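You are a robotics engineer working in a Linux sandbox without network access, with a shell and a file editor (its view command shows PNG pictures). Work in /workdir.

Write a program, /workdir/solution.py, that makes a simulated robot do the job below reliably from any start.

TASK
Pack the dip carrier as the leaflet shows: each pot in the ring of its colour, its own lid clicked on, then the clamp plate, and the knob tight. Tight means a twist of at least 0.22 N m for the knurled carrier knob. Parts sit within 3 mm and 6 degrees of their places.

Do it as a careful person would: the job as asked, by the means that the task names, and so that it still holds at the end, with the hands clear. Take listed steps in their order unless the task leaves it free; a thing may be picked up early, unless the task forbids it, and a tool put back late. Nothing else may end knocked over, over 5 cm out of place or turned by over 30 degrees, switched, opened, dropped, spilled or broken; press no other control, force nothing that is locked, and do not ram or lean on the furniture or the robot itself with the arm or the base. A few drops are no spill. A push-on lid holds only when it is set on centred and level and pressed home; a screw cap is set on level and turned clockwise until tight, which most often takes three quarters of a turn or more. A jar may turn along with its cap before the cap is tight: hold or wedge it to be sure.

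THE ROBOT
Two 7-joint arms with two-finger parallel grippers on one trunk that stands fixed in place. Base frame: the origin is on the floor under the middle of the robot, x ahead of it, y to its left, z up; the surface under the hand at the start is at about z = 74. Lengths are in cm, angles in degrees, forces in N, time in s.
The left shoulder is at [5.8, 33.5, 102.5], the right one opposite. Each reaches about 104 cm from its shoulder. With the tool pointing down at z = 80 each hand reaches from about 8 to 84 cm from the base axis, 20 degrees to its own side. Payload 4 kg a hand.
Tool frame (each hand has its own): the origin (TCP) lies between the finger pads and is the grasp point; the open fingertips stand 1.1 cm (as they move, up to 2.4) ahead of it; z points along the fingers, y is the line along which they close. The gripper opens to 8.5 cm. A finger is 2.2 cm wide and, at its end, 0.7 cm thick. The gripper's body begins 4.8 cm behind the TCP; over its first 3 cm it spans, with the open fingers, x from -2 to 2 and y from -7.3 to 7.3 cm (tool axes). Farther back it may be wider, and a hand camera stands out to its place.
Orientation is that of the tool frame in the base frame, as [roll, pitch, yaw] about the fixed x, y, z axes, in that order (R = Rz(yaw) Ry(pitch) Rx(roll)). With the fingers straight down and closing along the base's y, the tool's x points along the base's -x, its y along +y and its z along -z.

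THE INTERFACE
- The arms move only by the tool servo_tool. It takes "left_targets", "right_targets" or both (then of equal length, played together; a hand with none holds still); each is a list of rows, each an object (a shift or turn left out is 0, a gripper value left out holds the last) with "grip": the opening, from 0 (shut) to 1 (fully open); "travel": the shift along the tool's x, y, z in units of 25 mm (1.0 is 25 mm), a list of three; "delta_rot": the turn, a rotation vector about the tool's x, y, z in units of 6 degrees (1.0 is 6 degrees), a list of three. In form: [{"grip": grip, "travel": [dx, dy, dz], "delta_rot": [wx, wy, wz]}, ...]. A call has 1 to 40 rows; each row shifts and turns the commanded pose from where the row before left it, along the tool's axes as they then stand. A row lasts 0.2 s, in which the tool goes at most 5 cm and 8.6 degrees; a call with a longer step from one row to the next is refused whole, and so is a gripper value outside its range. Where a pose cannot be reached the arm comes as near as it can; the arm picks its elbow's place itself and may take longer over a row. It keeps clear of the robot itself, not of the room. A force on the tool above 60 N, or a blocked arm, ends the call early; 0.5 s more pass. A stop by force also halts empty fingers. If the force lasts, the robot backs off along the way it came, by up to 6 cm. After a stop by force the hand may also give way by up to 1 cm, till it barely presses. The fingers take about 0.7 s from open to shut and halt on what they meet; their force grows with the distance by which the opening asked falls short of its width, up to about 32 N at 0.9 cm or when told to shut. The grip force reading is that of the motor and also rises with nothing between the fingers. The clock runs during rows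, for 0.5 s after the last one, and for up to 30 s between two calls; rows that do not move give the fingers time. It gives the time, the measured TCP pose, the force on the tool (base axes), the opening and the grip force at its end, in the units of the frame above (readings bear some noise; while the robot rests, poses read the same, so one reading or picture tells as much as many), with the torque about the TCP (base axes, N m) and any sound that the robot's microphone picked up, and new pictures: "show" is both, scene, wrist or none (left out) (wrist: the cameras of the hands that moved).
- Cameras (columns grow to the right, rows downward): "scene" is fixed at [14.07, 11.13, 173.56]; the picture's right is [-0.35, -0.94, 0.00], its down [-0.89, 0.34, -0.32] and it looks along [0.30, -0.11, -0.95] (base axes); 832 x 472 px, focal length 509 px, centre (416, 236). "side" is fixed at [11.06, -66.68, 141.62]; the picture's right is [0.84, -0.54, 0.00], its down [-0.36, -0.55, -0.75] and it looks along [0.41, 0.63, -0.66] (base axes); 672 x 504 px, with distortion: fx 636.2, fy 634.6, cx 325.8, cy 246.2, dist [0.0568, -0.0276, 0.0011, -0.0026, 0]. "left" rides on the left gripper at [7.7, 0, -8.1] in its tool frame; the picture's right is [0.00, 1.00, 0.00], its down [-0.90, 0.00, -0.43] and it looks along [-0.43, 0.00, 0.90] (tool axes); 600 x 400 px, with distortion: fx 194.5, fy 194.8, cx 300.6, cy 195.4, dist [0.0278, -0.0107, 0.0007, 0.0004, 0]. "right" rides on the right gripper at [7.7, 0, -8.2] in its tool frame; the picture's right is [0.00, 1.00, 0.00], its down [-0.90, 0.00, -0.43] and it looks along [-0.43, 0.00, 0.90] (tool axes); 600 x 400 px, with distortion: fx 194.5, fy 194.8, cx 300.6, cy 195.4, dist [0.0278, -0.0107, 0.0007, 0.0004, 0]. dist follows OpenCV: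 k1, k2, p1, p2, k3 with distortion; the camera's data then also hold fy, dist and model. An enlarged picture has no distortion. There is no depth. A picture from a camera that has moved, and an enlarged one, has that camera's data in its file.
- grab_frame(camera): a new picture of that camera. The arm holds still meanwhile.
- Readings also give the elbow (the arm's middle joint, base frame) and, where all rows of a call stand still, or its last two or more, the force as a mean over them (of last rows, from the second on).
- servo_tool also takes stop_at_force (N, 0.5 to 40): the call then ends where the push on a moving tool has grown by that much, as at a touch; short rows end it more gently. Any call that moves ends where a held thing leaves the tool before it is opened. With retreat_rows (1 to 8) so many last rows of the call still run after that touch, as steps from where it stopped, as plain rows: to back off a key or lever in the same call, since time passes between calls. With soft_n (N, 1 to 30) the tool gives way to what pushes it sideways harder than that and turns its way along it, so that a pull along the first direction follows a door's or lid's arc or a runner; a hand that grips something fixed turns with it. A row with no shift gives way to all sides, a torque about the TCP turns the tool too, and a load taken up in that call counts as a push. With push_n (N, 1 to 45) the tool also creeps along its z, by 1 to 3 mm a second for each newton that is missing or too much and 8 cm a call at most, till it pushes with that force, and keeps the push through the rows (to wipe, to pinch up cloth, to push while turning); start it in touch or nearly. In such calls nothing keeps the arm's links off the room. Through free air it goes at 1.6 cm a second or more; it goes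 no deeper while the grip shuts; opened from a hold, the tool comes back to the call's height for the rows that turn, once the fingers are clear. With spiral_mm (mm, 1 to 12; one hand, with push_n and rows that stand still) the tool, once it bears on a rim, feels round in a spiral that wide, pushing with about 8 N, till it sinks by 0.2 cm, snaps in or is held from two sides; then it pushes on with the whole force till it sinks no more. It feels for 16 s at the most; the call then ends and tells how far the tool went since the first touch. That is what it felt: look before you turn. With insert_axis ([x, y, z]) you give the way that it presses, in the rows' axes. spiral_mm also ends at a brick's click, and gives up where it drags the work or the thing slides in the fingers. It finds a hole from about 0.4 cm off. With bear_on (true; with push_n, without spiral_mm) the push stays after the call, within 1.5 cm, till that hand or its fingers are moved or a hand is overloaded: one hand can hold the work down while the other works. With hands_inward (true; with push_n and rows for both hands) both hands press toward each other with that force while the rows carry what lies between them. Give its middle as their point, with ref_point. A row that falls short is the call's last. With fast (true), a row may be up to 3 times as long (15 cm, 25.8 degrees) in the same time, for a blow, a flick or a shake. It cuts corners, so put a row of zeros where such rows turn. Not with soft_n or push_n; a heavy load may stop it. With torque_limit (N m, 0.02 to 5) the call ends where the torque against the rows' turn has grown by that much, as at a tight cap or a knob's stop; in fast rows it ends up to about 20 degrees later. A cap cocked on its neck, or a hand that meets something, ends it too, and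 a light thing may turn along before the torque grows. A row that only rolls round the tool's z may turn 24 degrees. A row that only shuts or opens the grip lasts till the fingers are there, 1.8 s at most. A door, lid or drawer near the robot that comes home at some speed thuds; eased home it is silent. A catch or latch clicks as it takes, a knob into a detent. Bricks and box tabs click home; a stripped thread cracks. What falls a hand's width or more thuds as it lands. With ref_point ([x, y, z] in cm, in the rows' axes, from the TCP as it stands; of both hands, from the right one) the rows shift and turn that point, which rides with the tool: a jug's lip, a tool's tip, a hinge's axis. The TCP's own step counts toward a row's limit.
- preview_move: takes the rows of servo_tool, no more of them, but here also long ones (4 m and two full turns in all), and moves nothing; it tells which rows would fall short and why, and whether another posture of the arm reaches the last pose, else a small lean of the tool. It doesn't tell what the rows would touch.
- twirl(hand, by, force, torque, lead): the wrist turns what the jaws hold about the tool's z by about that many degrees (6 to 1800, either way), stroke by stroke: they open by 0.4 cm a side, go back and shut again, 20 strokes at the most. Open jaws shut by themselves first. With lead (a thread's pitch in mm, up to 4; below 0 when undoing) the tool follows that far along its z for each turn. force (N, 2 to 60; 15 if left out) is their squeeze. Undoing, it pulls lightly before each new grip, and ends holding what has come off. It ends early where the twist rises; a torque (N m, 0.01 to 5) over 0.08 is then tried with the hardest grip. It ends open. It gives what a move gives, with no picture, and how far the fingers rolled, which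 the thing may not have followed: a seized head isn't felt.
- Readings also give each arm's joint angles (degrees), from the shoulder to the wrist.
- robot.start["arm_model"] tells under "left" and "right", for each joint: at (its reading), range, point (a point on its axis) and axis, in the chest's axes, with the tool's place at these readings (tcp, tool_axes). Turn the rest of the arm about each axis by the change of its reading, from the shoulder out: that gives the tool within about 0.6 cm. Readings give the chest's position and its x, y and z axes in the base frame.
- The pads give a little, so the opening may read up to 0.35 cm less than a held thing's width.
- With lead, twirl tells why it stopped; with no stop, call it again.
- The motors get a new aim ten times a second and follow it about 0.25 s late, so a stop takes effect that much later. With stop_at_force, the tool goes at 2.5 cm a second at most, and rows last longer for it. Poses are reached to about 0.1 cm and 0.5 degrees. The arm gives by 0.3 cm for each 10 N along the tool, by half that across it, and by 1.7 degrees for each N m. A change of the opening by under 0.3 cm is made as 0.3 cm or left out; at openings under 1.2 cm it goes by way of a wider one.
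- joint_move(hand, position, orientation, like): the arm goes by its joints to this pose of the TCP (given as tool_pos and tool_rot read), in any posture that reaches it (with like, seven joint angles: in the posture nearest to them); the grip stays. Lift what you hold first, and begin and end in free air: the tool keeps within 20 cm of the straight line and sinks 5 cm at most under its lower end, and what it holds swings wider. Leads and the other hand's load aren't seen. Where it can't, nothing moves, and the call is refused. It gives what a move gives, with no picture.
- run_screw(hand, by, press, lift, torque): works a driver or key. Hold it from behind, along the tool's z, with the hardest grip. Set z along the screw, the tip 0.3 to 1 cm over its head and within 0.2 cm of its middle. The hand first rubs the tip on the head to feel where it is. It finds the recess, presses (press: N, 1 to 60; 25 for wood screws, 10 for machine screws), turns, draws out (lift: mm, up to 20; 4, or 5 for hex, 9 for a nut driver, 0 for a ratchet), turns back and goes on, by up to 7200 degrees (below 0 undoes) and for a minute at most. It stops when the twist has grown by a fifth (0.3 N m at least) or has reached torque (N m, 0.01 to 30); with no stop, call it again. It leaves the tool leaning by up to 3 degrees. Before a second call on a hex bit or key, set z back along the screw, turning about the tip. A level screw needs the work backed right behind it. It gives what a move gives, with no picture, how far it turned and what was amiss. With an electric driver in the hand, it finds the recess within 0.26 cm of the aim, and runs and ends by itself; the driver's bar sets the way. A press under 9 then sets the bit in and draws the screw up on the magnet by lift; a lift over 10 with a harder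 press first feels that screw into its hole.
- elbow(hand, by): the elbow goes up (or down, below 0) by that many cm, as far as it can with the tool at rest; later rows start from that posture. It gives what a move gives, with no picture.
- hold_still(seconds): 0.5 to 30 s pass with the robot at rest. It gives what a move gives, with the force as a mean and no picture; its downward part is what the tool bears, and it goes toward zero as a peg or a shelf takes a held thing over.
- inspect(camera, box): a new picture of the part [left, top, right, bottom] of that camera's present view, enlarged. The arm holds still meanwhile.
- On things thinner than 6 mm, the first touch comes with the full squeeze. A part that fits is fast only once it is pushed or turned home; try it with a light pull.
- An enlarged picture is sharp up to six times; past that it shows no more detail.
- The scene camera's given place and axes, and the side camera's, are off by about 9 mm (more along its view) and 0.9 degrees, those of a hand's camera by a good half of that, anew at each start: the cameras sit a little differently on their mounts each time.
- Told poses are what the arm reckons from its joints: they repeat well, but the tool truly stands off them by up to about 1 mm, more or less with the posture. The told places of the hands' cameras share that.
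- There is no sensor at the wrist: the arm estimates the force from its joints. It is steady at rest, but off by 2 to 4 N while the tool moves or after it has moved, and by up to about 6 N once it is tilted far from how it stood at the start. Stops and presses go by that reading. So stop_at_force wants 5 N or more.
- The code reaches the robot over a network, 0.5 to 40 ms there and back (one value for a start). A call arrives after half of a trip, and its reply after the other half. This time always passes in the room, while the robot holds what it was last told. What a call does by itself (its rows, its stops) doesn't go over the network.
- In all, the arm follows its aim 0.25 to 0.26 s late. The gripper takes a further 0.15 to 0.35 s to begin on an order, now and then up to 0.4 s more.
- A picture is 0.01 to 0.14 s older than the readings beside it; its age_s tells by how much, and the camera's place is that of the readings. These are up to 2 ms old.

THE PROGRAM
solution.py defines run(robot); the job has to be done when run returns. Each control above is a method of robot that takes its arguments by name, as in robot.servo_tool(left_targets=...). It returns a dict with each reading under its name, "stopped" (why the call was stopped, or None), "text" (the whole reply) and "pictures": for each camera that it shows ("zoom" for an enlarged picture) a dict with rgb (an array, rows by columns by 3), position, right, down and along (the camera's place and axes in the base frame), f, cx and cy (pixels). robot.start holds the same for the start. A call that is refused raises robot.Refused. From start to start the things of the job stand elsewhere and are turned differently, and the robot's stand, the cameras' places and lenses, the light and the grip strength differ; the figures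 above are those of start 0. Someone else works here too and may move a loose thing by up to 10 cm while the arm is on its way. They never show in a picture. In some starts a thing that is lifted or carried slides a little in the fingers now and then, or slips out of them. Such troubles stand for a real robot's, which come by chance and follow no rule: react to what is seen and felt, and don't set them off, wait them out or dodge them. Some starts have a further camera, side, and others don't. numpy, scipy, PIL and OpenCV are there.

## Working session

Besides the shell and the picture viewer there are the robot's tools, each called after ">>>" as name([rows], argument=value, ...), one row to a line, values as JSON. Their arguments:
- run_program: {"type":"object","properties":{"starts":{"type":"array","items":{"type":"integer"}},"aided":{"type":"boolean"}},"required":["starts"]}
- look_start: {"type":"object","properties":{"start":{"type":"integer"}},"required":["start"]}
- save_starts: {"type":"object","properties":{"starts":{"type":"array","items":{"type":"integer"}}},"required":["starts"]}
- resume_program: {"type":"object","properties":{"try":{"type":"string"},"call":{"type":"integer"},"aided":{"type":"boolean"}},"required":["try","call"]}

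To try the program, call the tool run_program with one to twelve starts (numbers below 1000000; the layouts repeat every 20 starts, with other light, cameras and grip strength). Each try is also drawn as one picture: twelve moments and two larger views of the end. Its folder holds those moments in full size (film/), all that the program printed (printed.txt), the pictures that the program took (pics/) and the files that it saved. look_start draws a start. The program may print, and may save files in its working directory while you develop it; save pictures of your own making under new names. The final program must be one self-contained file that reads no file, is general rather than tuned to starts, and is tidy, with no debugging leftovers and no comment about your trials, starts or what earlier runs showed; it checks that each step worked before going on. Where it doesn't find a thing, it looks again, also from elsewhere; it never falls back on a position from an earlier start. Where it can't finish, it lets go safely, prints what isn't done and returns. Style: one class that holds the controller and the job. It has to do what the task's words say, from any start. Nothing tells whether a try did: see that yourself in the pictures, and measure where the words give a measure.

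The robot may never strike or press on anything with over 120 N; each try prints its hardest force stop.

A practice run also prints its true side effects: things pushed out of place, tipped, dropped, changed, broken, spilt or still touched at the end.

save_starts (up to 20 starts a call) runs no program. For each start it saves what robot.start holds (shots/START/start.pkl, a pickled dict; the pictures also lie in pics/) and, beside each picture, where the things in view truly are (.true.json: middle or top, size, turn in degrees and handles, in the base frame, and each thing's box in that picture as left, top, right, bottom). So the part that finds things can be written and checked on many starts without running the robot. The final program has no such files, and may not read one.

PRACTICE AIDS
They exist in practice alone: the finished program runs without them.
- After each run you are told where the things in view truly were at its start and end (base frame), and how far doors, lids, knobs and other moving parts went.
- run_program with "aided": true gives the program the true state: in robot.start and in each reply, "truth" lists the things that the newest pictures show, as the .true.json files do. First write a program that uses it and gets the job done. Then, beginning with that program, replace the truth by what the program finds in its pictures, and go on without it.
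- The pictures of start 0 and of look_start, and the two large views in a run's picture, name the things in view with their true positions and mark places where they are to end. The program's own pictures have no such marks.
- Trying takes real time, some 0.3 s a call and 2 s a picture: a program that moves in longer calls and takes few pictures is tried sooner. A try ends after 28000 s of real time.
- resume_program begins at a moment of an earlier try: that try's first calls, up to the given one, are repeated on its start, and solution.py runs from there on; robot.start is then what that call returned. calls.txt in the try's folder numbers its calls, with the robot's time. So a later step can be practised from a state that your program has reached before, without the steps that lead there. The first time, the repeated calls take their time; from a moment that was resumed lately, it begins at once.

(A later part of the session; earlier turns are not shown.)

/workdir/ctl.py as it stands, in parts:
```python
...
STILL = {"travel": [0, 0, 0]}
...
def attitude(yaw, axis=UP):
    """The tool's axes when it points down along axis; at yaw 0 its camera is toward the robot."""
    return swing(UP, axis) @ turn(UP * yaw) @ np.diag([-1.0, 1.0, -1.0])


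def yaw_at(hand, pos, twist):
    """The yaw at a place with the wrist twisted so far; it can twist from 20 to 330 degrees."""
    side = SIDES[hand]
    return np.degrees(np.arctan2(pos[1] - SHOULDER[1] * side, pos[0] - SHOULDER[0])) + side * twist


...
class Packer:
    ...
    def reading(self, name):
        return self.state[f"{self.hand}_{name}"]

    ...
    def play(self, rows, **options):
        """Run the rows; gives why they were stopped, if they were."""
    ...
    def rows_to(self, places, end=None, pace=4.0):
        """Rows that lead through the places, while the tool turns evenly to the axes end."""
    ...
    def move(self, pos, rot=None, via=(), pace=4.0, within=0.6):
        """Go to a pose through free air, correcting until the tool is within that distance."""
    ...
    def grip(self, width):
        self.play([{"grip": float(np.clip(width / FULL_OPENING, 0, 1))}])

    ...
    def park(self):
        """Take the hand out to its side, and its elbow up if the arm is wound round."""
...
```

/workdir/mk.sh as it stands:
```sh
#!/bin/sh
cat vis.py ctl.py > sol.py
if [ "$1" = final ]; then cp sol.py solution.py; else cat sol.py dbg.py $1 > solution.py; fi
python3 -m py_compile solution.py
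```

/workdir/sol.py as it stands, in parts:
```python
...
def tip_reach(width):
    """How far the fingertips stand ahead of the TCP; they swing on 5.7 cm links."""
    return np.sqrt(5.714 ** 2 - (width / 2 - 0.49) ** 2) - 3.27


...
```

>>> run_program(starts=[302,70006,217,203], aided=true)

```text
start 302: the program ran to its end; ended at 757 s after 424 calls; force stops 0; side effects: none; picture: runs/050_start302/film.png
truly, at the start (base frame, cm): slate dip carrier middle [51.7, 1.4, 78.5], turned -91.0 degrees; red dip pot middle [38.9, -18.3, 76.8], turned -91.0 degrees; yellow dip pot middle [48.9, 16.7, 76.8], turned -104.0 degrees; green dip pot middle [41.8, 19.0, 76.8], turned 90.0 degrees; blue dip pot middle [48.4, -25.0, 76.8], turned -89.0 degrees; white dip pot middle [42.2, 31.5, 76.8], turned -133.0 degrees; clamp plate middle [61.6, -18.3, 75.6], turned 92.0 degrees; red dip lid middle [62.2, 17.1, 75.3], turned -73.0 degrees; yellow dip lid middle [49.9, -17.2, 75.3], turned 92.0 degrees; green dip lid middle [59.8, 30.1, 75.3], turned 69.0 degrees; blue dip lid middle [51.0, 31.4, 75.3], turned -158.0 degrees; white dip lid middle [49.6, -35.0, 75.3], turned -16.0 degrees; knurled carrier knob middle [35.0, -28.7, 75.2], turned 167.0 degrees; dip lid board middle [53.0, -24.1, 74.4], turned -88.0 degrees; dip pot board middle [52.8, 26.0, 74.4], turned -90.0 degrees
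truly, at the end (base frame, cm): slate dip carrier middle [51.7, 1.4, 78.5], turned -91.0 degrees; red dip pot middle [45.0, 1.5, 77.6], turned -74.0 degrees; yellow dip pot middle [49.5, -4.9, 77.6], turned -101.0 degrees; green dip pot middle [57.1, -2.8, 77.6], turned 59.0 degrees; blue dip pot middle [57.2, 5.2, 77.6], turned -105.0 degrees; white dip pot middle [49.8, 8.0, 77.6], turned -107.0 degrees; clamp plate middle [51.7, 1.4, 80.7], turned 118.0 degrees; red dip lid middle [45.0, 1.5, 79.3], turned -67.0 degrees; yellow dip lid middle [49.5, -4.9, 79.3], turned 105.0 degrees; green dip lid middle [57.1, -2.8, 79.3], turned 20.0 degrees; blue dip lid middle [57.2, 5.2, 79.3], turned 169.0 degrees; white dip lid middle [49.8, 8.0, 79.3], turned -13.0 degrees; knurled carrier knob middle [51.7, 1.4, 82.8], turned 102.0 degrees; dip pot board middle [52.8, 26.0, 74.4], turned -90.0 degrees; dip lid board middle [53.0, -24.1, 74.4], turned -88.0 degrees
press 171 high -0.13 yellow [49.5, -5.0, 79.4] 0 [78.8, 79.9] '' 'snap'
press 196 high -0.08 red di [45.0, 1.5, 79.4] 0 [78.8, 79.9] '' 'snap'
press 221 high -0.08 green  [57.2, -2.8, 79.4] 0 [78.8, 79.9] '' 'snap'
press 246 high -0.06 blue d [57.2, 5.2, 79.4] 0 [78.8, 79.9] '' 'snap'
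press 273 high -0.17 white  [49.8, 8.0, 79.4] 0 [78.8, 79.9] '' 'snap'
the carrier is packed
twists L0 L15 L-14 L-3 L6 L0 L3 L-5 L3 L15 LS20 S20 S13 S15 S27 S17 S18 pops 3 3 calls 419 pics 66 sim 757.0 real 928

start 70006: the program ran to its end; ended at 764 s after 426 calls; force stops 0; side effects: none; picture: runs/050_start70006/film.png
truly, at the start (base frame, cm): slate dip carrier middle [45.9, -3.6, 78.5], turned -92.0 degrees; red dip pot middle [31.6, -20.0, 76.5], turned -78.0 degrees; yellow dip pot middle [45.6, 15.5, 76.8], turned 92.0 degrees; green dip pot middle [36.6, 15.1, 76.8], turned 92.0 degrees; blue dip pot middle [51.3, -33.0, 76.8], turned -179.0 degrees; white dip pot middle [36.2, 24.1, 76.8], turned 92.0 degrees; clamp plate middle [56.6, -23.5, 75.6], turned 90.0 degrees; red dip lid middle [54.6, 15.9, 75.3], turned 92.0 degrees; yellow dip lid middle [61.5, -34.3, 75.3], turned -89.0 degrees; green dip lid middle [54.2, 24.9, 75.3], turned 92.0 degrees; blue dip lid middle [43.3, 23.6, 75.3], turned -160.0 degrees; white dip lid middle [43.6, -34.7, 75.3], turned -87.0 degrees; knurled carrier knob middle [56.8, -40.4, 76.0], turned -1.0 degrees; dip pot board middle [47.3, 22.6, 74.4], turned -88.0 degrees; dip carrier leaflet middle [76.8, 1.4, 87.3], turned -85.0 degrees; dip lid board middle [47.8, -29.0, 74.4], turned -90.0 degrees
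truly, at the end (base frame, cm): slate dip carrier middle [45.9, -3.6, 78.5], turned -92.0 degrees; red dip pot middle [39.1, -3.5, 77.6], turned -106.0 degrees; yellow dip pot middle [43.6, -10.1, 77.6], turned 68.0 degrees; green dip pot middle [51.4, -7.8, 77.6], turned 69.0 degrees; blue dip pot middle [51.5, 0.1, 77.6], turned 116.0 degrees; white dip pot middle [44.0, 2.9, 77.6], turned 95.0 degrees; clamp plate middle [45.9, -3.7, 80.7], turned 116.0 degrees; red dip lid middle [39.1, -3.5, 79.3], turned 64.0 degrees; yellow dip lid middle [43.6, -10.0, 79.4], turned -51.0 degrees; green dip lid middle [51.3, -7.8, 79.3], turned 102.0 degrees; blue dip lid middle [51.5, 0.1, 79.3], turned 178.0 degrees; white dip lid middle [44.0, 2.9, 79.3], turned -12.0 degrees; knurled carrier knob middle [45.9, -3.6, 82.8], turned -46.0 degrees; dip lid board middle [47.8, -29.0, 74.4], turned -90.0 degrees; dip pot board middle [47.3, 22.6, 74.4], turned -88.0 degrees
press 173 high -0.09 red di [39.1, -3.5, 79.4] 0 [78.8, 79.9] '' 'snap'
press 197 high -0.05 blue d [51.6, 0.1, 79.4] 0 [78.8, 79.9] '' 'snap'
press 221 high -0.09 green  [51.4, -7.8, 79.4] 0 [78.8, 79.9] '' 'snap'
press 247 high -0.11 white  [44.0, 2.9, 79.4] 0 [78.8, 79.9] '' 'snap'
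press 271 high -0.09 yellow [43.6, -10.1, 79.4] 0 [78.8, 79.9] '' 'snap'
the carrier is packed
twists L6 L-18 L-9 L-6 L4 L-13 L-9 LS-8 S0 S1 -3 0 LS19 2 -12 L8 LS3 S20 S13 S17 S26 pops 0 0 calls 421 pics 66 sim 764.1 real 928

start 217: the program ran to its end; ended at 815 s after 454 calls; force stops 0; side effects: none; picture: runs/050_start217/film.png
truly, at the start (base frame, cm): slate dip carrier middle [47.8, -4.0, 78.5], turned -90.0 degrees; red dip pot middle [31.7, -23.4, 76.5], turned -27.0 degrees; yellow dip pot middle [44.4, 14.0, 76.8], turned -125.0 degrees; green dip pot middle [36.2, 13.9, 76.8], turned 89.0 degrees; blue dip pot middle [48.5, -34.8, 76.8], turned 36.0 degrees; white dip pot middle [36.3, 22.9, 76.8], turned 89.0 degrees; clamp plate middle [56.8, -24.5, 75.6], turned 88.0 degrees; red dip lid middle [54.2, 13.6, 75.3], turned 89.0 degrees; yellow dip lid middle [45.2, -22.6, 75.3], turned 88.0 degrees; green dip lid middle [54.3, 22.6, 75.3], turned 89.0 degrees; blue dip lid middle [46.4, 24.3, 75.3], turned 58.0 degrees; white dip lid middle [52.2, -42.6, 75.3], turned -5.0 degrees; knurled carrier knob middle [38.6, -39.5, 76.0], turned -73.0 degrees; dip pot board middle [47.3, 20.7, 74.4], turned -91.0 degrees; dip lid board middle [47.8, -29.7, 74.4], turned -92.0 degrees
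truly, at the end (base frame, cm): slate dip carrier middle [42.5, -4.4, 78.5], turned -91.0 degrees; red dip pot middle [35.8, -4.4, 77.6], turned -46.0 degrees; yellow dip pot middle [40.4, -10.8, 77.6], turned -150.0 degrees; green dip pot middle [48.0, -8.6, 77.6], turned 71.0 degrees; blue dip pot middle [48.2, -0.6, 77.6], turned -25.0 degrees; white dip pot middle [40.6, 2.1, 77.6], turned 78.0 degrees; clamp plate middle [42.5, -4.4, 80.7], turned 117.0 degrees; red dip lid middle [35.8, -4.4, 79.3], turned 30.0 degrees; yellow dip lid middle [40.4, -10.8, 79.3], turned 106.0 degrees; green dip lid middle [48.0, -8.6, 79.4], turned 57.0 degrees; blue dip lid middle [48.2, -0.6, 79.3], turned 63.0 degrees; white dip lid middle [40.6, 2.0, 79.3], turned 14.0 degrees; knurled carrier knob middle [42.5, -4.4, 82.8], turned -112.0 degrees; dip lid board middle [47.8, -29.7, 74.4], turned -92.0 degrees; dip pot board middle [47.3, 20.7, 74.4], turned -91.0 degrees
press 179 high -0.01 yellow [40.5, -10.9, 79.4] 0 [78.8, 79.9] '' 'snap'
press 204 high -0.05 red di [36.0, -4.4, 79.4] 0 [78.8, 79.9] '' 'snap'
press 228 high -0.06 blue d [48.3, -0.7, 79.4] 0 [78.8, 79.9] '' 'snap'
press 254 high -0.07 green  [48.1, -8.7, 79.4] 0 [78.8, 79.9] '' 'snap'
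press 280 high -0.01 white  [40.8, 2.0, 79.4] 0 [78.8, 79.9] '' 'snap'
the carrier is packed
twists LS1 0 -3 LS-4 9 30 S14 S5 21 -15 L6 L1 L8 L1 L4 L-2 L6 LS33 S34 S37 S8 S-9 S23 S27 pops 3 3 calls 449 pics 71 sim 815.2 real 1011

start 203: the program ran to its end; ended at 765 s after 422 calls; force stops 0; side effects: none; picture: runs/050_start203/film.png
truly, at the start (base frame, cm): slate dip carrier middle [42.8, 1.0, 78.5], turned -90.0 degrees; red dip pot middle [28.9, -13.3, 76.8], turned 11.0 degrees; yellow dip pot middle [42.7, 15.4, 76.8], turned 85.0 degrees; green dip pot middle [31.8, 19.0, 76.8], turned 90.0 degrees; blue dip pot middle [32.8, -35.1, 76.8], turned 125.0 degrees; white dip pot middle [31.8, 26.1, 76.8], turned -61.0 degrees; clamp plate middle [51.6, -18.5, 75.6], turned 90.0 degrees; red dip lid middle [52.3, 18.3, 75.3], turned 57.0 degrees; yellow dip lid middle [40.0, -17.0, 75.3], turned 90.0 degrees; green dip lid middle [49.8, 28.0, 75.3], turned 90.0 degrees; blue dip lid middle [40.8, 28.0, 75.3], turned 90.0 degrees; white dip lid middle [24.0, -21.4, 74.5], turned -176.0 degrees; knurled carrier knob middle [53.1, -27.4, 76.0], turned 175.0 degrees; dip lid board middle [42.8, -24.0, 74.4], turned -90.0 degrees; dip pot board middle [42.8, 26.0, 74.4], turned -90.0 degrees; dip carrier leaflet middle [71.3, -2.8, 87.3], turned -85.0 degrees
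truly, at the end (base frame, cm): slate dip carrier middle [42.8, 1.0, 78.5], turned -90.0 degrees; red dip pot middle [36.1, 1.0, 77.6], turned 18.0 degrees; yellow dip pot middle [40.7, -5.4, 77.6], turned 62.0 degrees; green dip pot middle [48.3, -3.1, 77.6], turned 60.0 degrees; blue dip pot middle [48.3, 4.9, 77.6], turned -179.0 degrees; white dip pot middle [40.7, 7.5, 77.6], turned -75.0 degrees; clamp plate middle [42.8, 1.0, 80.7], turned 115.0 degrees; red dip lid middle [36.1, 1.0, 79.3], turned -3.0 degrees; yellow dip lid middle [40.7, -5.4, 79.3], turned 104.0 degrees; green dip lid middle [48.3, -3.1, 79.3], turned 92.0 degrees; blue dip lid middle [48.3, 4.9, 79.3], turned 63.0 degrees; white dip lid middle [40.7, 7.5, 79.4], turned -34.0 degrees; knurled carrier knob middle [42.8, 1.0, 82.8], turned 131.0 degrees; dip pot board middle [42.8, 26.0, 74.4], turned -90.0 degrees; dip lid board middle [42.8, -24.0, 74.4], turned -90.0 degrees; tea towel middle [71.7, 51.9, 76.2], its own corners [[73.0, 65.5, 74.1], [65.9, 51.3, 74.1], [79.4, 40.5, 74.1], [73.9, 48.9, 79.4]], 19% lying open
press 169 high -0.09 yellow [40.7, -5.4, 79.4] 0 [78.8, 79.9] '' 'snap'
press 194 high -0.06 red di [36.1, 1.0, 79.4] 0 [78.8, 79.9] '' 'snap'
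press 218 high -0.06 blue d [48.4, 4.9, 79.4] 0 [78.8, 79.9] '' 'snap'
press 242 high -0.06 green  [48.3, -3.1, 79.4] 0 [78.8, 79.9] '' 'snap'
press 267 high -0.07 white  [40.7, 7.6, 79.4] 0 [78.8, 79.9] '' 'snap'
the carrier is packed
twists L3 L0 L1 L-4 L2 L2 L-1 L-3 L0 L-9 LS35 S45 S34 S26 S36 pops 1 1 calls 417 pics 67 sim 764.5 real 940
```

```bash
cd /workdir && for k in 12 13 14 15 16 17 18; do echo "--- k$k"; cat k$k.py; done; grep -n "STROKE\|^> " runs/050_start70006/log.txt | tail -32
```

```text
--- k12
def MAIN(p):
    R=p.robot.r
    def truth(cam='right'):
        return {t['name']:t for t in R.grab_frame(camera=cam)['truth']}
    p.hand='right'
    k=truth()['knurled carrier knob']
    base=np.array(k['centre'])+UP*(1.25+tip_reach(3.4))
    pos=base-UP*1.7
    mid=yaw_at('right',pos,175)
    p.travel(pos+UP*5,attitude(mid+40)); p.grip(4.6)
    def rep(a):
        T=truth(); print(a,T['knurled carrier knob']['yaw'],T['slate dip carrier']['yaw'] if 'slate dip carrier' in T else '',p.sounds); p.sounds=''
    def strokes(depth,n=2,span=60,**o):
        q=base-UP*depth
        for i in range(n):
            p.move(q,attitude(mid+span/2),pace=1.0,within=.15); p.grip(0)
            p.play(p.rows_to([q],attitude(mid-span/2))+[STILL]*2,**o); p.grip(4.6)
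    rep('start')
    strokes(1.0); rep('1.0')
    strokes(1.7); rep('1.7')
    strokes(1.7); rep('1.7')
    strokes(2.3); rep('2.3')
    strokes(2.9); rep('2.9')
    strokes(3.5); rep('3.5')
    p.move(pos,attitude(mid+30),pace=1.0,within=.15)
    for i in range(2):
        r=p.call('twirl',hand='right',by=120,force=60,torque=1.5,lead=1.25); print(r['text'][:300]); p.aims.clear(); rep('twirl')
    p.park()
--- k13
def MAIN(p):
    R=p.robot.r
    def truth(cam='right'):
        return {t['name']:t for t in R.grab_frame(camera=cam)['truth']}
    p.hand='right'
    T=truth(); k=T['knurled carrier knob']; print(k,T['clamp plate'], p.state['right_gripper_width'])
    pos=np.r_[k['centre'][:2],84.1+tip_reach(3.4)-1.7]
    mid=yaw_at('right',pos,175); out=[]
    def rep(a):
        T=truth(); k=T['knurled carrier knob']; pl=T.get('clamp plate')
        out.append('%s:%d/%s/%s%s '%(a,k['yaw'],k['centre'][2],pl and pl['centre'][2],p.sounds)); p.sounds=''
    def stroke(span):
        p.move(pos+UP*KNOB_PITCH*span/360,attitude(mid+span/2),pace=1.0,within=.25); p.grip(0)
        p.play(p.rows_to([pos],attitude(mid-span/2))+[STILL]*2); m=p.reading('moment')[2]; p.grip(4.6)
        return m-p.reading('moment')[2]
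    rep('set')
    for i in range(9): stroke(216)
    rep('9L'); stroke(170); rep('170')
    for i in range(6): rep('%d'%(100*stroke(24)))
    p.park(); print(*out)
--- k14
def MAIN(p):
    resume(p,'023_start217/state281.pkl'); p.aims={}
    R=p.robot.r
    def lids():
        T={t['name']:t for t in R.grab_frame(camera='scene')['truth']}
        return ''.join(str(t['centre'][2])[-1] for n,t in sorted(T.items()) if n.endswith('dip lid'))
    p.use('right')
    print(lids())
    for colour,plan in [('red',[(0,45),(1.0,30),(1.0,45),(1.7,20),(1.7,30),(1.7,45)]),('yellow',[(1.3,45),(1.3,45)]),('green',[(1.7,45)])]:
        top=p.seat(('lid',colour)).pos
        for off,f in plan:
            p.sounds=''
            h=p.press(top-off*unit((top-p.carrier.pos)*[1,1,0]),f)
            print(colour,off,f,'%.2f'%h,p.sounds,lids())
    p.park()
--- k15
def MAIN(p):
    resume(p,'023_start217/state299.pkl'); p.hand='right'; p.aims={}
    R=p.robot.r
    pic=R.grab_frame(camera='side')['pictures']['side']
    d=np.array([47.8,-4,81])-pic['position']; u=pic['cx']+pic['f']*(d@pic['right'])/(d@pic['along']); v=pic['cy']+pic['f']*(d@pic['down'])/(d@pic['along'])
    box=[int(u-66),int(v-50),int(u+66),int(v+50)]
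    n=[0]
    def rep(a):
        ims=[R.inspect(camera='side',box=box)['pictures']['zoom']['rgb'].astype(float) for i in range(3)]
        cv2.imwrite('z%02d.png'%n[0],np.mean(ims,0)[...,::-1].round().astype(np.uint8)); n[0]+=1
        print(n[0]-1,a,p.reading('force'),p.pose()[0],p.sounds); p.sounds=''
    pos=np.array([47.8,-4.0,81.6+tip_reach(1.3)])
    rot=attitude(yaw_at('right',pos,175))
    p.travel(pos+UP*5,rot); p.grip(1.3); p.move(pos+UP*0.3,rot,pace=1,within=.12)
    rep('free'); rep('free'); rep('free')
    for f in (10,20,45,45,20):
        p.push(f,2.0,bear_on=True); rep(f)
    p.move(pos+UP*0.3); rep('free')
    p.park()
--- k16
def MAIN(p):
    R=p.robot.r
    T={}
    for cam in ('scene','right','left'): T.update({t['name']:t for t in R.grab_frame(camera=cam)['truth']})
    for n,t in sorted(T.items()):
        if 'board' not in n and 'leaf' not in n: print(n,t['centre'],t['tilt'],t['foot_top_z'])
    for b in ([200,100,400,233],):
        z=R.inspect(camera='right',box=[150,150,450,350])['pictures']['zoom']; cv2.imwrite('zz.png',z['rgb'][...,::-1])
    pic=R.grab_frame(camera='side')['pictures']['side']
    d=np.array(T['clamp plate']['centre'])-pic['position']; u=pic['cx']+pic['f']*(d@pic['right'])/(d@pic['along']); v=pic['cy']+pic['f']*(d@pic['down'])/(d@pic['along'])
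    p.hand='right'; p.rise(100)
    z=R.inspect(camera='side',box=[int(u-66),int(v-50),int(u+66),int(v+50)])['pictures']['zoom']; cv2.imwrite('zs.png',z['rgb'][...,::-1])
--- k17
def MAIN(p):
    R=p.robot.r
    p.hand='left' if abs(p.state['left_gripper_width']-5.5)<.3 else 'right'
    print(p.hand,R.start.get('heard'),R.start.get('stopped'),p.pose()[0],p.reading('force'))
    def rep(a):
        T={t['name']:t for t in R.grab_frame(camera=p.hand)['truth']}
        t=min((t for n,t in T.items() if n.endswith('dip lid')),key=lambda t:flat_distance(t['centre'],p.pose()[0]))
        print(a,t['name'],t['centre'],t['tilt'],t['foot_top_z'],p.sounds,p.pose()[0][2],p.reading('force')); p.sounds=''
        return t
    rep('held'); p.grip(6.7); t=rep('free')
    top=np.r_[t['centre'][:2],79.9]; pos=top+UP*tip_reach(0); rot=p.pose()[1]
    p.move(pos+UP*1.5,rot,pace=1.5); p.grip(0)
    p.feel(pos-UP*0.3,force=6,pace=0.2); rep('felt')
    for f in (8,12,16,20,30,45): p.push(f,2.0); rep(f)
    p.rise(pos[2]+4); rep('off')
--- k18
def MAIN(p):
    R=p.robot.r
    p.hand='right'
    print(p.hand,R.start.get('heard'),R.start.get('stopped'),p.pose()[0],p.reading('force'))
    def rep(a):
        T={t['name']:t for t in R.grab_frame(camera=p.hand)['truth']}
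        t=min((t for n,t in T.items() if n.endswith('dip lid')),key=lambda t:flat_distance(t['centre'],p.pose()[0]))
        print(a,t['name'],t['centre'],t['tilt'],t['foot_top_z'],p.sounds,p.pose()[0][2],p.reading('force')); p.sounds=''
        return t
    t=rep('start')
    top=np.r_[t['centre'][:2],79.9]; pos=top+UP*tip_reach(0); rot=p.pose()[1]
    p.rise(pos[2]+4); rep('off')
    for f in (30,45):
        p.move(pos+UP*1.5,rot,pace=1.5)
        p.feel(pos-UP*0.3,force=6,pace=0.2); rep('felt')
        p.push(f,2.0); rep(f)
        p.rise(pos[2]+4); rep('off')
450:> carry (after call 289)
453:> sight (after call 291)
460:> on_seat ('plate', None) (after call 295)
464:> pack ('knob', None) (after call 297)
465:> on_seat ('knob', None) (after call 297)
481:> carry (after call 307)
484:> sight (after call 309)
491:> tighten (after call 313)
497:  STROKE 216 0.06 False 
503:  STROKE 216 -0.18 False 
509:  STROKE 216 -0.09 False 
515:  STROKE 216 -0.06 False 
521:  STROKE 216 0.05 False 
527:  STROKE 216 -0.13 False 
533:  STROKE 216 -0.09 False 
539:  STROKE 216 -0.08 True 
545:  STROKE 42 -0.01 True 
551:  STROKE 42 0.01 True 
557:  STROKE 42 -0.03 False 
563:  STROKE 42 -0.01 False 
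569:  STROKE 216 0.19 True 
575:  STROKE 42 0.02 False 
581:  STROKE 42 -0.12 False 
587:  STROKE 216 0.08 False 
593:  STROKE 216 0.04 True 
599:  STROKE 42 0.20 True 
605:  STROKE 42 0.13 True 
611:  STROKE 42 0.17 True 
617:  STROKE 42 0.26 True 
618:> press_lids_again (after call 418)
619:> on_seat ('knob', None) (after call 418)
623:> put_back (after call 420)
```

```bash
cd /workdir && awk '/^> tighten/{f=1} f' runs/050_start70006/log.txt | cut -c1-230 | tail -48
```

```text
    #385 servo r n1  g0.00 t 693.1 [45.95, -3.57, 84.67] [179.9, -0.2, 62.6] F [1.3, -0.8, -1.8] Mz -0.08 w 3.4 J [40, 37, 6, 93, -5, 50, 31] [ 0.02  0.03 -0.05]  
    #386 servo r n5 {'torque_limit': 0.27}  t 694.6 [46.0, -3.61, 84.66] [179.8, -0.2, 32.6] F [3.2, -3.0, -1.3] Mz -0.21 w 3.4 J [46, 38, 15, 93, -12, 50, 6] [ 0.07 -0.01 -0.04]  
    #387 servo r n4   t 696.0 [46.01, -3.62, 84.66] [179.8, -0.2, 20.7] F [6.0, -2.6, -1.5] Mz -0.19 w 3.4 J [48, 38, 18, 93, -14, 51, -3] [ 0.08 -0.02 -0.04]  
    #388 servo r n1  g0.54 t 697.1 [45.9, -3.58, 84.65] [179.9, -0.1, 20.8] F [3.2, -0.5, -0.8] Mz -0.07 w 4.61 J [48, 38, 18, 93, -14, 51, -3] [-0.03  0.02 -0.05]  
  STROKE 42 -0.12 False 
    #389 servo r n20   t 701.6 [45.9, -3.6, 84.65] [179.9, 0.1, 150.0] F [0.8, -1.5, -0.3] Mz -0.22 w 4.61 J [26, 39, -17, 92, 14, 51, 102] [-0.03 -0.   -0.13]  
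    #390 servo r n1  g0.00 t 703.3 [45.86, -3.68, 84.65] [-179.9, 0.1, 150.0] F [-0.3, -3.5, 0.5] Mz -0.05 w 3.36 J [26, 39, -17, 92, 14, 51, 102] [-0.07 -0.08 -0.13]  
    #391 servo r n28 {'torque_limit': 0.32}  t 709.4 [45.9, -3.7, 84.59] [180.0, 0.2, -54.1] F [0.4, -2.7, 0.4] Mz -0.09 w 3.36 J [59, 41, 38, 94, -30, 55, -65] [-0.03 -0.1  -0.11]  
    #392 servo r n4   t 710.8 [45.89, -3.7, 84.59] [-179.9, 0.1, -66.2] F [0.8, -3.5, 0.0] Mz -0.01 w 3.36 J [61, 42, 41, 94, -32, 56, -75] [-0.04 -0.1  -0.11]  
    #393 servo r n1  g0.54 t 712.3 [45.9, -3.7, 84.6] [-179.8, 0.1, -66.1] F [1.4, -0.3, 0.0] Mz -0.09 w 4.56 J [61, 42, 41, 94, -32, 56, -75] [-0.03 -0.1  -0.1 ]  
  STROKE 216 0.08 False 
    #394 servo r n31   t 719.0 [45.91, -3.57, 84.67] [180.0, 0.1, 149.7] F [2.5, -1.7, -0.1] Mz -0.02 w 4.56 J [26, 39, -17, 92, 14, 51, 102] [-0.02  0.03 -0.11]  
    #395 servo r n1  g0.00 t 720.9 [45.86, -3.66, 84.71] [-179.8, 0.1, 149.7] F [1.5, -3.3, 0.9] Mz -0.08 w 3.36 J [26, 39, -17, 92, 14, 51, 102] [-0.07 -0.06 -0.07]  
    #396 servo r n28 {'torque_limit': 0.32}  t 726.5 [45.91, -3.69, 84.66] [-179.7, 0.0, -20.2] F [1.8, -1.9, -0.7] Mz -0.14 w 3.36 J [54, 39, 29, 94, -23, 52, -37] [-0.02 -0.09 -0.04] stopped in row 24 (right hand): the torque gr
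    #397 servo r n4   t 727.8 [45.89, -3.69, 84.64] [-179.7, 0.0, -31.7] F [2.9, -3.3, 0.6] Mz 0.11 w 3.36 J [56, 40, 32, 94, -25, 53, -46] [-0.04 -0.09 -0.06]  
    #398 servo r n1  g0.54 t 728.9 [45.96, -3.64, 84.71] [-179.7, 0.0, -31.7] F [2.2, -0.8, 0.5] Mz 0.07 w 4.63 J [56, 40, 32, 94, -25, 53, -46] [ 0.03 -0.04  0.01]  
  STROKE 216 0.04 True 
    #399 servo r n15   t 732.5 [45.9, -3.56, 84.7] [179.9, -0.1, 63.1] F [2.8, -1.2, 0.9] Mz -0.03 w 4.63 J [40, 37, 6, 93, -5, 50, 31] [-0.03  0.04 -0.02]  
    #400 servo r n1  g0.00 t 734.1 [45.94, -3.58, 84.72] [179.9, -0.2, 63.0] F [2.9, -1.3, 1.0] Mz -0.01 w 3.36 J [40, 37, 6, 93, -5, 50, 31] [0.01 0.02 0.  ]  
    #401 servo r n5 {'torque_limit': 0.27}  t 735.6 [45.94, -3.59, 84.7] [179.9, -0.2, 48.1] F [3.1, 0.9, -0.3] Mz -0.18 w 3.36 J [43, 37, 10, 93, -8, 50, 19] [ 0.01  0.01 -0.  ] stopped in row 3 (right hand): the torque grew by t
    #402 servo r n4   t 736.9 [45.95, -3.61, 84.7] [179.9, -0.2, 36.9] F [1.3, -0.6, 0.2] Mz 0.04 w 3.36 J [44, 38, 13, 93, -10, 50, 9] [ 0.02 -0.01 -0.  ]  
    #403 servo r n1  g0.54 t 738.0 [45.95, -3.61, 84.69] [179.9, -0.2, 36.4] F [1.5, 0.1, -0.2] Mz -0.16 w 4.63 J [44, 38, 13, 93, -10, 50, 9] [ 0.02 -0.01 -0.01]  
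  STROKE 42 0.20 True 
    #404 servo r n6   t 739.8 [45.94, -3.64, 84.67] [179.8, -0.1, 62.8] F [1.5, -0.7, -1.4] Mz -0.22 w 4.63 J [40, 37, 5, 93, -4, 50, 30] [ 0.01 -0.04 -0.05]  
    #405 servo r n1  g0.00 t 741.6 [45.9, -3.62, 84.68] [179.8, -0.1, 63.2] F [2.2, -0.4, -1.4] Mz -0.17 w 3.36 J [40, 37, 5, 93, -4, 50, 30] [-0.03 -0.02 -0.04]  
    #406 servo r n5 {'torque_limit': 0.27}  t 742.5 [45.9, -3.62, 84.68] [179.9, -0.1, 61.7] F [1.0, -1.4, -0.3] Mz -0.27 w 3.36 J [40, 37, 6, 93, -4, 50, 29] [-0.03 -0.02 -0.02] stopped in row 2 (right hand): the torque grew by t
    #407 servo r n4   t 743.8 [45.91, -3.62, 84.68] [179.9, -0.1, 50.6] F [3.4, -2.0, 0.8] Mz 0.02 w 3.36 J [42, 37, 8, 93, -6, 50, 20] [-0.02 -0.02 -0.02]  
    #408 servo r n1  g0.54 t 744.9 [45.91, -3.62, 84.68] [179.9, -0.1, 50.0] F [2.7, -1.8, 0.9] Mz -0.11 w 4.63 J [42, 37, 8, 93, -7, 50, 19] [-0.02 -0.02 -0.02]  
  STROKE 42 0.13 True 
    #409 servo r n4   t 746.2 [45.93, -3.55, 84.69] [179.9, 0.0, 63.1] F [3.1, -1.7, 1.3] Mz -0.24 w 4.63 J [39, 37, 5, 93, -4, 50, 30] [ 0.    0.05 -0.03]  
    #410 servo r n1  g0.00 t 747.9 [45.93, -3.55, 84.7] [179.9, 0.0, 63.1] F [2.5, -1.8, 1.4] Mz -0.18 w 3.4 J [39, 37, 5, 93, -4, 50, 30] [ 0.    0.05 -0.02]  
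    #411 servo r n5 {'torque_limit': 0.27}  t 748.9 [45.95, -3.56, 84.71] [180.0, 0.0, 56.4] F [1.7, -0.8, 0.9] Mz -0.25 w 3.32 J [40, 37, 6, 93, -5, 50, 24] [0.02 0.04 0.01] stopped in row 3 (right hand): the torque grew by the a
    #412 servo r n4   t 750.2 [45.97, -3.57, 84.7] [180.0, 0.0, 44.9] F [2.8, -0.6, 2.3] Mz 0.16 w 3.32 J [42, 37, 9, 93, -7, 50, 15] [ 0.04  0.03 -0.  ]  
    #413 servo r n1  g0.54 t 751.4 [45.97, -3.57, 84.7] [-180.0, -0.1, 44.7] F [2.6, -0.1, 0.9] Mz -0.01 w 4.61 J [42, 37, 9, 93, -7, 50, 15] [ 0.04  0.03 -0.  ]  
  STROKE 42 0.17 True 
    #414 servo r n5   t 752.9 [45.93, -3.56, 84.67] [179.9, 0.0, 62.9] F [0.5, 0.5, -0.5] Mz -0.05 w 4.61 J [39, 37, 4, 93, -3, 50, 29] [ 0.    0.04 -0.05]  
    #415 servo r n1  g0.00 t 754.2 [45.93, -3.56, 84.67] [179.9, 0.0, 62.9] F [1.3, 0.5, -0.4] Mz -0.28 w 3.4 J [39, 37, 4, 93, -3, 50, 29] [ 0.    0.04 -0.05]  
    #416 servo r n5 {'torque_limit': 0.27}  t 756.5 [45.99, -3.59, 84.67] [180.0, -0.1, 34.1] F [1.8, -0.3, 0.1] Mz -0.13 w 3.36 J [43, 38, 11, 93, -9, 50, 6] [ 0.06  0.01 -0.03] stopped in row 5 (right hand): the torque grew by t
    #417 servo r n4   t 757.8 [45.92, -3.66, 84.67] [180.0, -0.2, 23.1] F [3.2, -3.3, 0.1] Mz 0.11 w 3.36 J [45, 38, 14, 94, -11, 50, -4] [-0.01 -0.06 -0.03]  
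    #418 servo r n1  g0.54 t 759.0 [45.91, -3.65, 84.67] [-180.0, -0.2, 22.5] F [1.6, -1.9, -0.3] Mz -0.15 w 4.56 J [45, 38, 14, 94, -11, 50, -4] [-0.02 -0.05 -0.03]  
  STROKE 42 0.26 True 
> press_lids_again (after call 418)
> on_seat ('knob', None) (after call 418)
    #419 servo r n6   t 760.7 [45.87, -3.68, 92.13] [-180.0, -0.2, 22.5] F [2.2, -0.7, -0.4] Mz -0.06 w 4.56 J [46, 32, 15, 88, -9, 61, -6] [-0.02 -0.02  0.04]  
    look 66 (396, 600, 3) grain 0.008
      fit  knob [45.9  -3.58 84.  ] t0.3 s0.92 d [-0.02  0.02 -0.08] pics [66]
> put_back (after call 420)
    #421 servo r n14   t 764.1 [38.22, -42.09, 100.03] [-180.0, 0.0, 105.5] F [1.2, 0.5, 0.2] Mz -0.12 w 4.56 J [-28, 7, -13, 108, 2, 65, 120] [ 0.22 -0.09  0.04]  
```

```bash
cd /workdir && cat > k21.py <<'E'
def MAIN(p):
    R=p.robot.r
    def truth(cam='right'):
        return {t['name']:t for t in R.grab_frame(camera=cam)['truth']}
    p.hand='right'
    k=truth()['knurled carrier knob']
    pos=np.r_[k['centre'][:2],84.1+tip_reach(3.4)-1.7]
    mid=yaw_at('right',pos,175); out=[]
    def rep(a):
        T=truth(); k=T['knurled carrier knob']; pl=T.get('clamp plate')
        out.append('%s:%d/%s%s '%(a,k['yaw'],k['centre'][2],p.sounds)); p.sounds=''
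    def stroke(span):
        p.move(pos,attitude(mid+span/2),pace=1.0,within=.25); p.grip(0)
        p.play(p.rows_to([pos],attitude(mid-span/2))+[STILL]*2); m=p.reading('moment')[2]; p.grip(4.6)
        return m-p.reading('moment')[2]
    rep('end')
    for i in range(8): rep('%d'%(100*stroke(24)))
    print(*out); out.clear()
    for i in range(10): rep('%d'%(100*stroke(-16)))
    print(*out)
    p.park()
E
./mk.sh k21.py; tail -n 7 runs/050_start70006/calls.txt; tail -n 7 runs/050_start302/calls.txt
```

```text
420 754.2 s servo_tool
421 756.5 s servo_tool
422 757.8 s servo_tool
423 759.0 s servo_tool
424 760.7 s servo_tool
425 760.7 s inspect
426 764.1 s servo_tool
418 748.3 s servo_tool
419 749.3 s servo_tool
420 750.6 s servo_tool
421 751.8 s servo_tool
422 753.5 s servo_tool
423 753.5 s inspect
424 757.0 s servo_tool
```

>>> resume_program(try="050_start70006", call=423, aided=true)

```text
start 70006: the program ran to its end; ended at 874 s after 94 calls; force stops 0; side effects: none; picture: runs/051_start70006/film.png
truly, at the start (base frame, cm): slate dip carrier middle [45.9, -3.6, 78.5], turned -92.0 degrees; red dip pot middle [31.6, -20.0, 76.5], turned -78.0 degrees; yellow dip pot middle [45.6, 15.5, 76.8], turned 92.0 degrees; green dip pot middle [36.6, 15.1, 76.8], turned 92.0 degrees; blue dip pot middle [51.3, -33.0, 76.8], turned -179.0 degrees; white dip pot middle [36.2, 24.1, 76.8], turned 92.0 degrees; clamp plate middle [56.6, -23.5, 75.6], turned 90.0 degrees; red dip lid middle [54.6, 15.9, 75.3], turned 92.0 degrees; yellow dip lid middle [61.5, -34.3, 75.3], turned -89.0 degrees; green dip lid middle [54.2, 24.9, 75.3], turned 92.0 degrees; blue dip lid middle [43.3, 23.6, 75.3], turned -160.0 degrees; white dip lid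 middle [43.6, -34.7, 75.3], turned -87.0 degrees; knurled carrier knob middle [56.8, -40.4, 76.0], turned -1.0 degrees; dip pot board middle [47.3, 22.6, 74.4], turned -88.0 degrees; dip carrier leaflet middle [76.8, 1.4, 87.3], turned -85.0 degrees; dip lid board middle [47.8, -29.0, 74.4], turned -90.0 degrees
truly, at the end (base frame, cm): slate dip carrier middle [45.9, -3.7, 78.5], turned -92.0 degrees; red dip pot middle [39.2, -3.5, 77.6], turned -106.0 degrees; yellow dip pot middle [43.6, -10.1, 77.6], turned 68.0 degrees; green dip pot middle [51.4, -7.9, 77.6], turned 69.0 degrees; blue dip pot middle [51.6, 0.1, 77.6], turned 116.0 degrees; white dip pot middle [44.1, 2.9, 77.6], turned 95.0 degrees; clamp plate middle [45.9, -3.7, 80.7], turned 115.0 degrees; red dip lid middle [39.2, -3.5, 79.3], turned 64.0 degrees; yellow dip lid middle [43.6, -10.0, 79.4], turned -51.0 degrees; green dip lid middle [51.4, -7.9, 79.3], turned 102.0 degrees; blue dip lid middle [51.6, 0.1, 79.4], turned 178.0 degrees; white dip lid middle [44.1, 2.9, 79.3], turned -12.0 degrees; knurled carrier knob middle [45.9, -3.7, 82.8], turned 21.0 degrees; dip lid board middle [47.8, -29.0, 74.4], turned -90.0 degrees; dip pot board middle [47.3, 22.6, 74.4], turned -88.0 degrees
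end:-46/82.8  30:-46/82.8  28:-46/82.8  -3:-46/82.8  6:-47/82.8  11:-47/82.8  23:-47/82.8  30:-47/82.8  15:-47/82.8 
4:-47/82.8  -26:-47/82.8  0:-46/82.8  11:-46/82.8  0:-45/82.8  -24:-30/82.8  -52:-26/82.8  -18:-10/82.8  4:5/82.8  -6:21/82.8 
twists pops 0 0 calls 74 pics 0 sim 873.8 real 251
```

>>> resume_program(try="050_start302", call=421, aided=true)

```text
start 302: the program ran to its end; ended at 864 s after 94 calls; force stops 0; side effects: none; picture: runs/052_start302/film.png
truly, at the start (base frame, cm): slate dip carrier middle [51.7, 1.4, 78.5], turned -91.0 degrees; red dip pot middle [38.9, -18.3, 76.8], turned -91.0 degrees; yellow dip pot middle [48.9, 16.7, 76.8], turned -104.0 degrees; green dip pot middle [41.8, 19.0, 76.8], turned 90.0 degrees; blue dip pot middle [48.4, -25.0, 76.8], turned -89.0 degrees; white dip pot middle [42.2, 31.5, 76.8], turned -133.0 degrees; clamp plate middle [61.6, -18.3, 75.6], turned 92.0 degrees; red dip lid middle [62.2, 17.1, 75.3], turned -73.0 degrees; yellow dip lid middle [49.9, -17.2, 75.3], turned 92.0 degrees; green dip lid middle [59.8, 30.1, 75.3], turned 69.0 degrees; blue dip lid middle [51.0, 31.4, 75.3], turned -158.0 degrees; white dip lid middle [49.6, -35.0, 75.3], turned -16.0 degrees; knurled carrier knob middle [35.0, -28.7, 75.2], turned 167.0 degrees; dip lid board middle [53.0, -24.1, 74.4], turned -88.0 degrees; dip pot board middle [52.8, 26.0, 74.4], turned -90.0 degrees
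truly, at the end (base frame, cm): slate dip carrier middle [51.7, 1.4, 78.5], turned -91.0 degrees; red dip pot middle [45.0, 1.5, 77.6], turned -74.0 degrees; yellow dip pot middle [49.5, -4.9, 77.6], turned -101.0 degrees; green dip pot middle [57.1, -2.8, 77.6], turned 58.0 degrees; blue dip pot middle [57.2, 5.2, 77.6], turned -105.0 degrees; white dip pot middle [49.8, 8.0, 77.6], turned -107.0 degrees; clamp plate middle [51.7, 1.4, 80.7], turned 118.0 degrees; red dip lid middle [45.0, 1.5, 79.3], turned -67.0 degrees; yellow dip lid middle [49.5, -4.9, 79.3], turned 106.0 degrees; green dip lid middle [57.1, -2.8, 79.3], turned 20.0 degrees; blue dip lid middle [57.2, 5.2, 79.3], turned 169.0 degrees; white dip lid middle [49.8, 8.0, 79.3], turned -13.0 degrees; knurled carrier knob middle [51.7, 1.4, 82.8], turned 102.0 degrees; dip pot board middle [52.8, 26.0, 74.4], turned -90.0 degrees; dip lid board middle [53.0, -24.1, 74.4], turned -88.0 degrees
end:102/82.8  15:102/82.8  -16:102/82.8  3:101/82.8  6:101/82.8  -12:100/82.8popsnap  12:100/82.8popsnap  -5:100/82.8popsnap  -19:100/82.8popsnap 
11:100/82.8popsnap  -13:100/82.8  -8:100/82.8  -18:101/82.8  -21:101/82.8  -7:101/82.8  4:101/82.8  3:102/82.8  1:102/82.8  2:102/82.8 
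twists pops 0 0 calls 74 pics 0 sim 864.4 real 163
```

```bash
cd /workdir && cat > k22.py <<'E'
def MAIN(p):
    R=p.robot.r
    def truth(cam='right'):
        return {t['name']:t for t in R.grab_frame(camera=cam)['truth']}
    p.hand='right'
    k=truth()['knurled carrier knob']
    pos=np.r_[k['centre'][:2],84.1+tip_reach(3.4)-1.7]
    mid=yaw_at('right',pos,175)
    def sweep(shut):
        p.move(pos,attitude(mid+60),pace=1.0,within=.25)
        if shut: p.grip(0)
        ff=p.reading('finger_force'); ms=[]
        for a in range(45,-61,-15):
            p.play(p.rows_to([pos],attitude(mid+a))); ms.append(p.reading('moment')[2])
        p.grip(4.6)
        print('shut' if shut else 'open',ff,np.array(ms),'%.2f'%np.mean(ms),truth()['knurled carrier knob']['yaw'],p.sounds); p.sounds=''
    for s in (0,1,0,1,0,1): sweep(s)
    p.park()
E
./mk.sh k22.py
```

```text
(no output)
```

>>> resume_program(try="050_start302", call=421, aided=true)

```text
start 302: the program ran to its end; ended at 851 s after 72 calls; force stops 0; side effects: none; picture: runs/053_start302/film.png
truly, at the start (base frame, cm): slate dip carrier middle [51.7, 1.4, 78.5], turned -91.0 degrees; red dip pot middle [38.9, -18.3, 76.8], turned -91.0 degrees; yellow dip pot middle [48.9, 16.7, 76.8], turned -104.0 degrees; green dip pot middle [41.8, 19.0, 76.8], turned 90.0 degrees; blue dip pot middle [48.4, -25.0, 76.8], turned -89.0 degrees; white dip pot middle [42.2, 31.5, 76.8], turned -133.0 degrees; clamp plate middle [61.6, -18.3, 75.6], turned 92.0 degrees; red dip lid middle [62.2, 17.1, 75.3], turned -73.0 degrees; yellow dip lid middle [49.9, -17.2, 75.3], turned 92.0 degrees; green dip lid middle [59.8, 30.1, 75.3], turned 69.0 degrees; blue dip lid middle [51.0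, 31.4, 75.3], turned -158.0 degrees; white dip lid middle [49.6, -35.0, 75.3], turned -16.0 degrees; knurled carrier knob middle [35.0, -28.7, 75.2], turned 167.0 degrees; dip lid board middle [53.0, -24.1, 74.4], turned -88.0 degrees; dip pot board middle [52.8, 26.0, 74.4], turned -90.0 degrees
truly, at the end (base frame, cm): slate dip carrier middle [51.7, 1.4, 78.5], turned -91.0 degrees; red dip pot middle [45.0, 1.5, 77.6], turned -74.0 degrees; yellow dip pot middle [49.5, -4.9, 77.6], turned -101.0 degrees; blue dip pot middle [57.2, 5.2, 77.6], turned -105.0 degrees; white dip pot middle [49.8, 8.0, 77.6], turned -107.0 degrees; clamp plate middle [51.7, 1.4, 80.7], turned 118.0 degrees; red dip lid middle [45.0, 1.5, 79.4], turned -67.0 degrees; yellow dip lid middle [49.5, -4.9, 79.3], turned 105.0 degrees; green dip lid middle [57.1, -2.8, 79.3], turned 20.0 degrees; blue dip lid middle [57.2, 5.2, 79.4], turned 169.0 degrees; white dip lid middle [49.8, 8.0, 79.3], turned -13.0 degrees; knurled carrier knob middle [51.7, 1.4, 82.8], turned 98.0 degrees; dip pot board middle [52.8, 26.0, 74.4], turned -90.0 degrees; dip lid board middle [53.0, -24.1, 74.4], turned -88.0 degrees
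open 0.0 [ 0.01  0.04  0.01 -0.01  0.06  0.09 -0.07  0.14] 0.03 102.0 
shut 28.7 [0.25 0.49 0.45 0.4  0.13 0.33 0.14 0.45] 0.33 101.0 popsnap
open 0.1 [ 0.1  -0.01 -0.04  0.04  0.01  0.13  0.29  0.27] 0.10 101.0 
shut 28.7 [0.25 0.44 0.08 0.34 0.06 0.24 0.18 0.48] 0.26 100.0 popsnap
open 0.0 [ 0.04  0.16  0.05 -0.05  0.03 -0.05  0.02  0.01] 0.03 100.0 
shut 28.8 [0.29 0.4  0.13 0.38 0.22 0.32 0.22 0.5 ] 0.31 98.0 popsnap
twists pops 0 0 calls 65 pics 0 sim 850.7 real 266
```

>>> resume_program(try="050_start70006", call=423, aided=true)

```text
start 70006: the program ran to its end; ended at 852 s after 72 calls; force stops 0; side effects: none; picture: runs/054_start70006/film.png
truly, at the start (base frame, cm): slate dip carrier middle [45.9, -3.6, 78.5], turned -92.0 degrees; red dip pot middle [31.6, -20.0, 76.5], turned -78.0 degrees; yellow dip pot middle [45.6, 15.5, 76.8], turned 92.0 degrees; green dip pot middle [36.6, 15.1, 76.8], turned 92.0 degrees; blue dip pot middle [51.3, -33.0, 76.8], turned -179.0 degrees; white dip pot middle [36.2, 24.1, 76.8], turned 92.0 degrees; clamp plate middle [56.6, -23.5, 75.6], turned 90.0 degrees; red dip lid middle [54.6, 15.9, 75.3], turned 92.0 degrees; yellow dip lid middle [61.5, -34.3, 75.3], turned -89.0 degrees; green dip lid middle [54.2, 24.9, 75.3], turned 92.0 degrees; blue dip lid middle [43.3, 23.6, 75.3], turned -160.0 degrees; white dip lid middle [43.6, -34.7, 75.3], turned -87.0 degrees; knurled carrier knob middle [56.8, -40.4, 76.0], turned -1.0 degrees; dip pot board middle [47.3, 22.6, 74.4], turned -88.0 degrees; dip carrier leaflet middle [76.8, 1.4, 87.3], turned -85.0 degrees; dip lid board middle [47.8, -29.0, 74.4], turned -90.0 degrees
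truly, at the end (base frame, cm): slate dip carrier middle [45.9, -3.6, 78.5], turned -92.0 degrees; red dip pot middle [39.1, -3.5, 77.6], turned -106.0 degrees; yellow dip pot middle [43.6, -10.1, 77.6], turned 68.0 degrees; green dip pot middle [51.3, -7.8, 77.6], turned 69.0 degrees; clamp plate middle [45.9, -3.7, 80.7], turned 116.0 degrees; red dip lid middle [39.1, -3.5, 79.3], turned 64.0 degrees; yellow dip lid middle [43.6, -10.0, 79.4], turned -51.0 degrees; green dip lid middle [51.3, -7.8, 79.3], turned 102.0 degrees; blue dip lid middle [51.5, 0.1, 79.3], turned 178.0 degrees; white dip lid middle [44.0, 2.9, 79.3], turned -12.0 degrees; knurled carrier knob middle [45.9, -3.6, 82.8], turned -51.0 degrees; dip lid board middle [47.8, -29.0, 74.4], turned -90.0 degrees; dip pot board middle [47.3, 22.6, 74.4], turned -88.0 degrees
open 0.2 [-0.03  0.06 -0.02 -0.21 -0.1  -0.21 -0.09 -0.08] -0.08 -46.0 
shut 29.7 [0.44 0.07 0.27 0.06 0.36 0.2  0.47 0.23] 0.26 -48.0 
open 0.1 [-0.05 -0.25 -0.05 -0.1  -0.23  0.16 -0.21 -0.19] -0.12 -48.0 
shut 30.0 [0.36 0.17 0.15 0.19 0.27 0.27 0.05 0.24] 0.21 -50.0 
open 0.0 [-0.06 -0.12 -0.03 -0.14 -0.24 -0.2  -0.08  0.05] -0.10 -50.0 
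shut 29.7 [ 0.11  0.16 -0.02  0.45  0.05  0.13 -0.14  0.24] 0.12 -51.0 
twists pops 0 0 calls 65 pics 0 sim 851.6 real 213
```

```bash
cd /workdir && ./mk.sh final && cp solution.py final_v2.py && diff final_v1.py solution.py; awk 'length>120' solution.py | wc -l; grep -n "open(\|pickle\|truth\|import " solution.py
```

```text
1087c1087,1090
<         """Press on a spot with the shut fingertips; gives how much higher it was than thought."""
---
>         """Press on a spot with the shut fingertips; gives how much higher it was than thought.
> 
>         The push begins just over the spot and doesn't let up, so that a lid goes right home as it snaps.
>         """
1096,1097c1099,1100
<         self.feel(pos - UP * 0.3, force=6, pace=0.2)
<         self.push(force, 2.0)
---
>         self.feel(pos + UP * 0.4, force=6)
>         self.push(force, 2.4)
0
6:from types import SimpleNamespace as Record
8:import cv2
9:import numpy as np
10:from scipy.ndimage import gaussian_filter1d, maximum_filter, maximum_filter1d
11:from scipy.optimize import least_squares, linear_sum_assignment
12:from scipy.spatial.transform import Rotation
```

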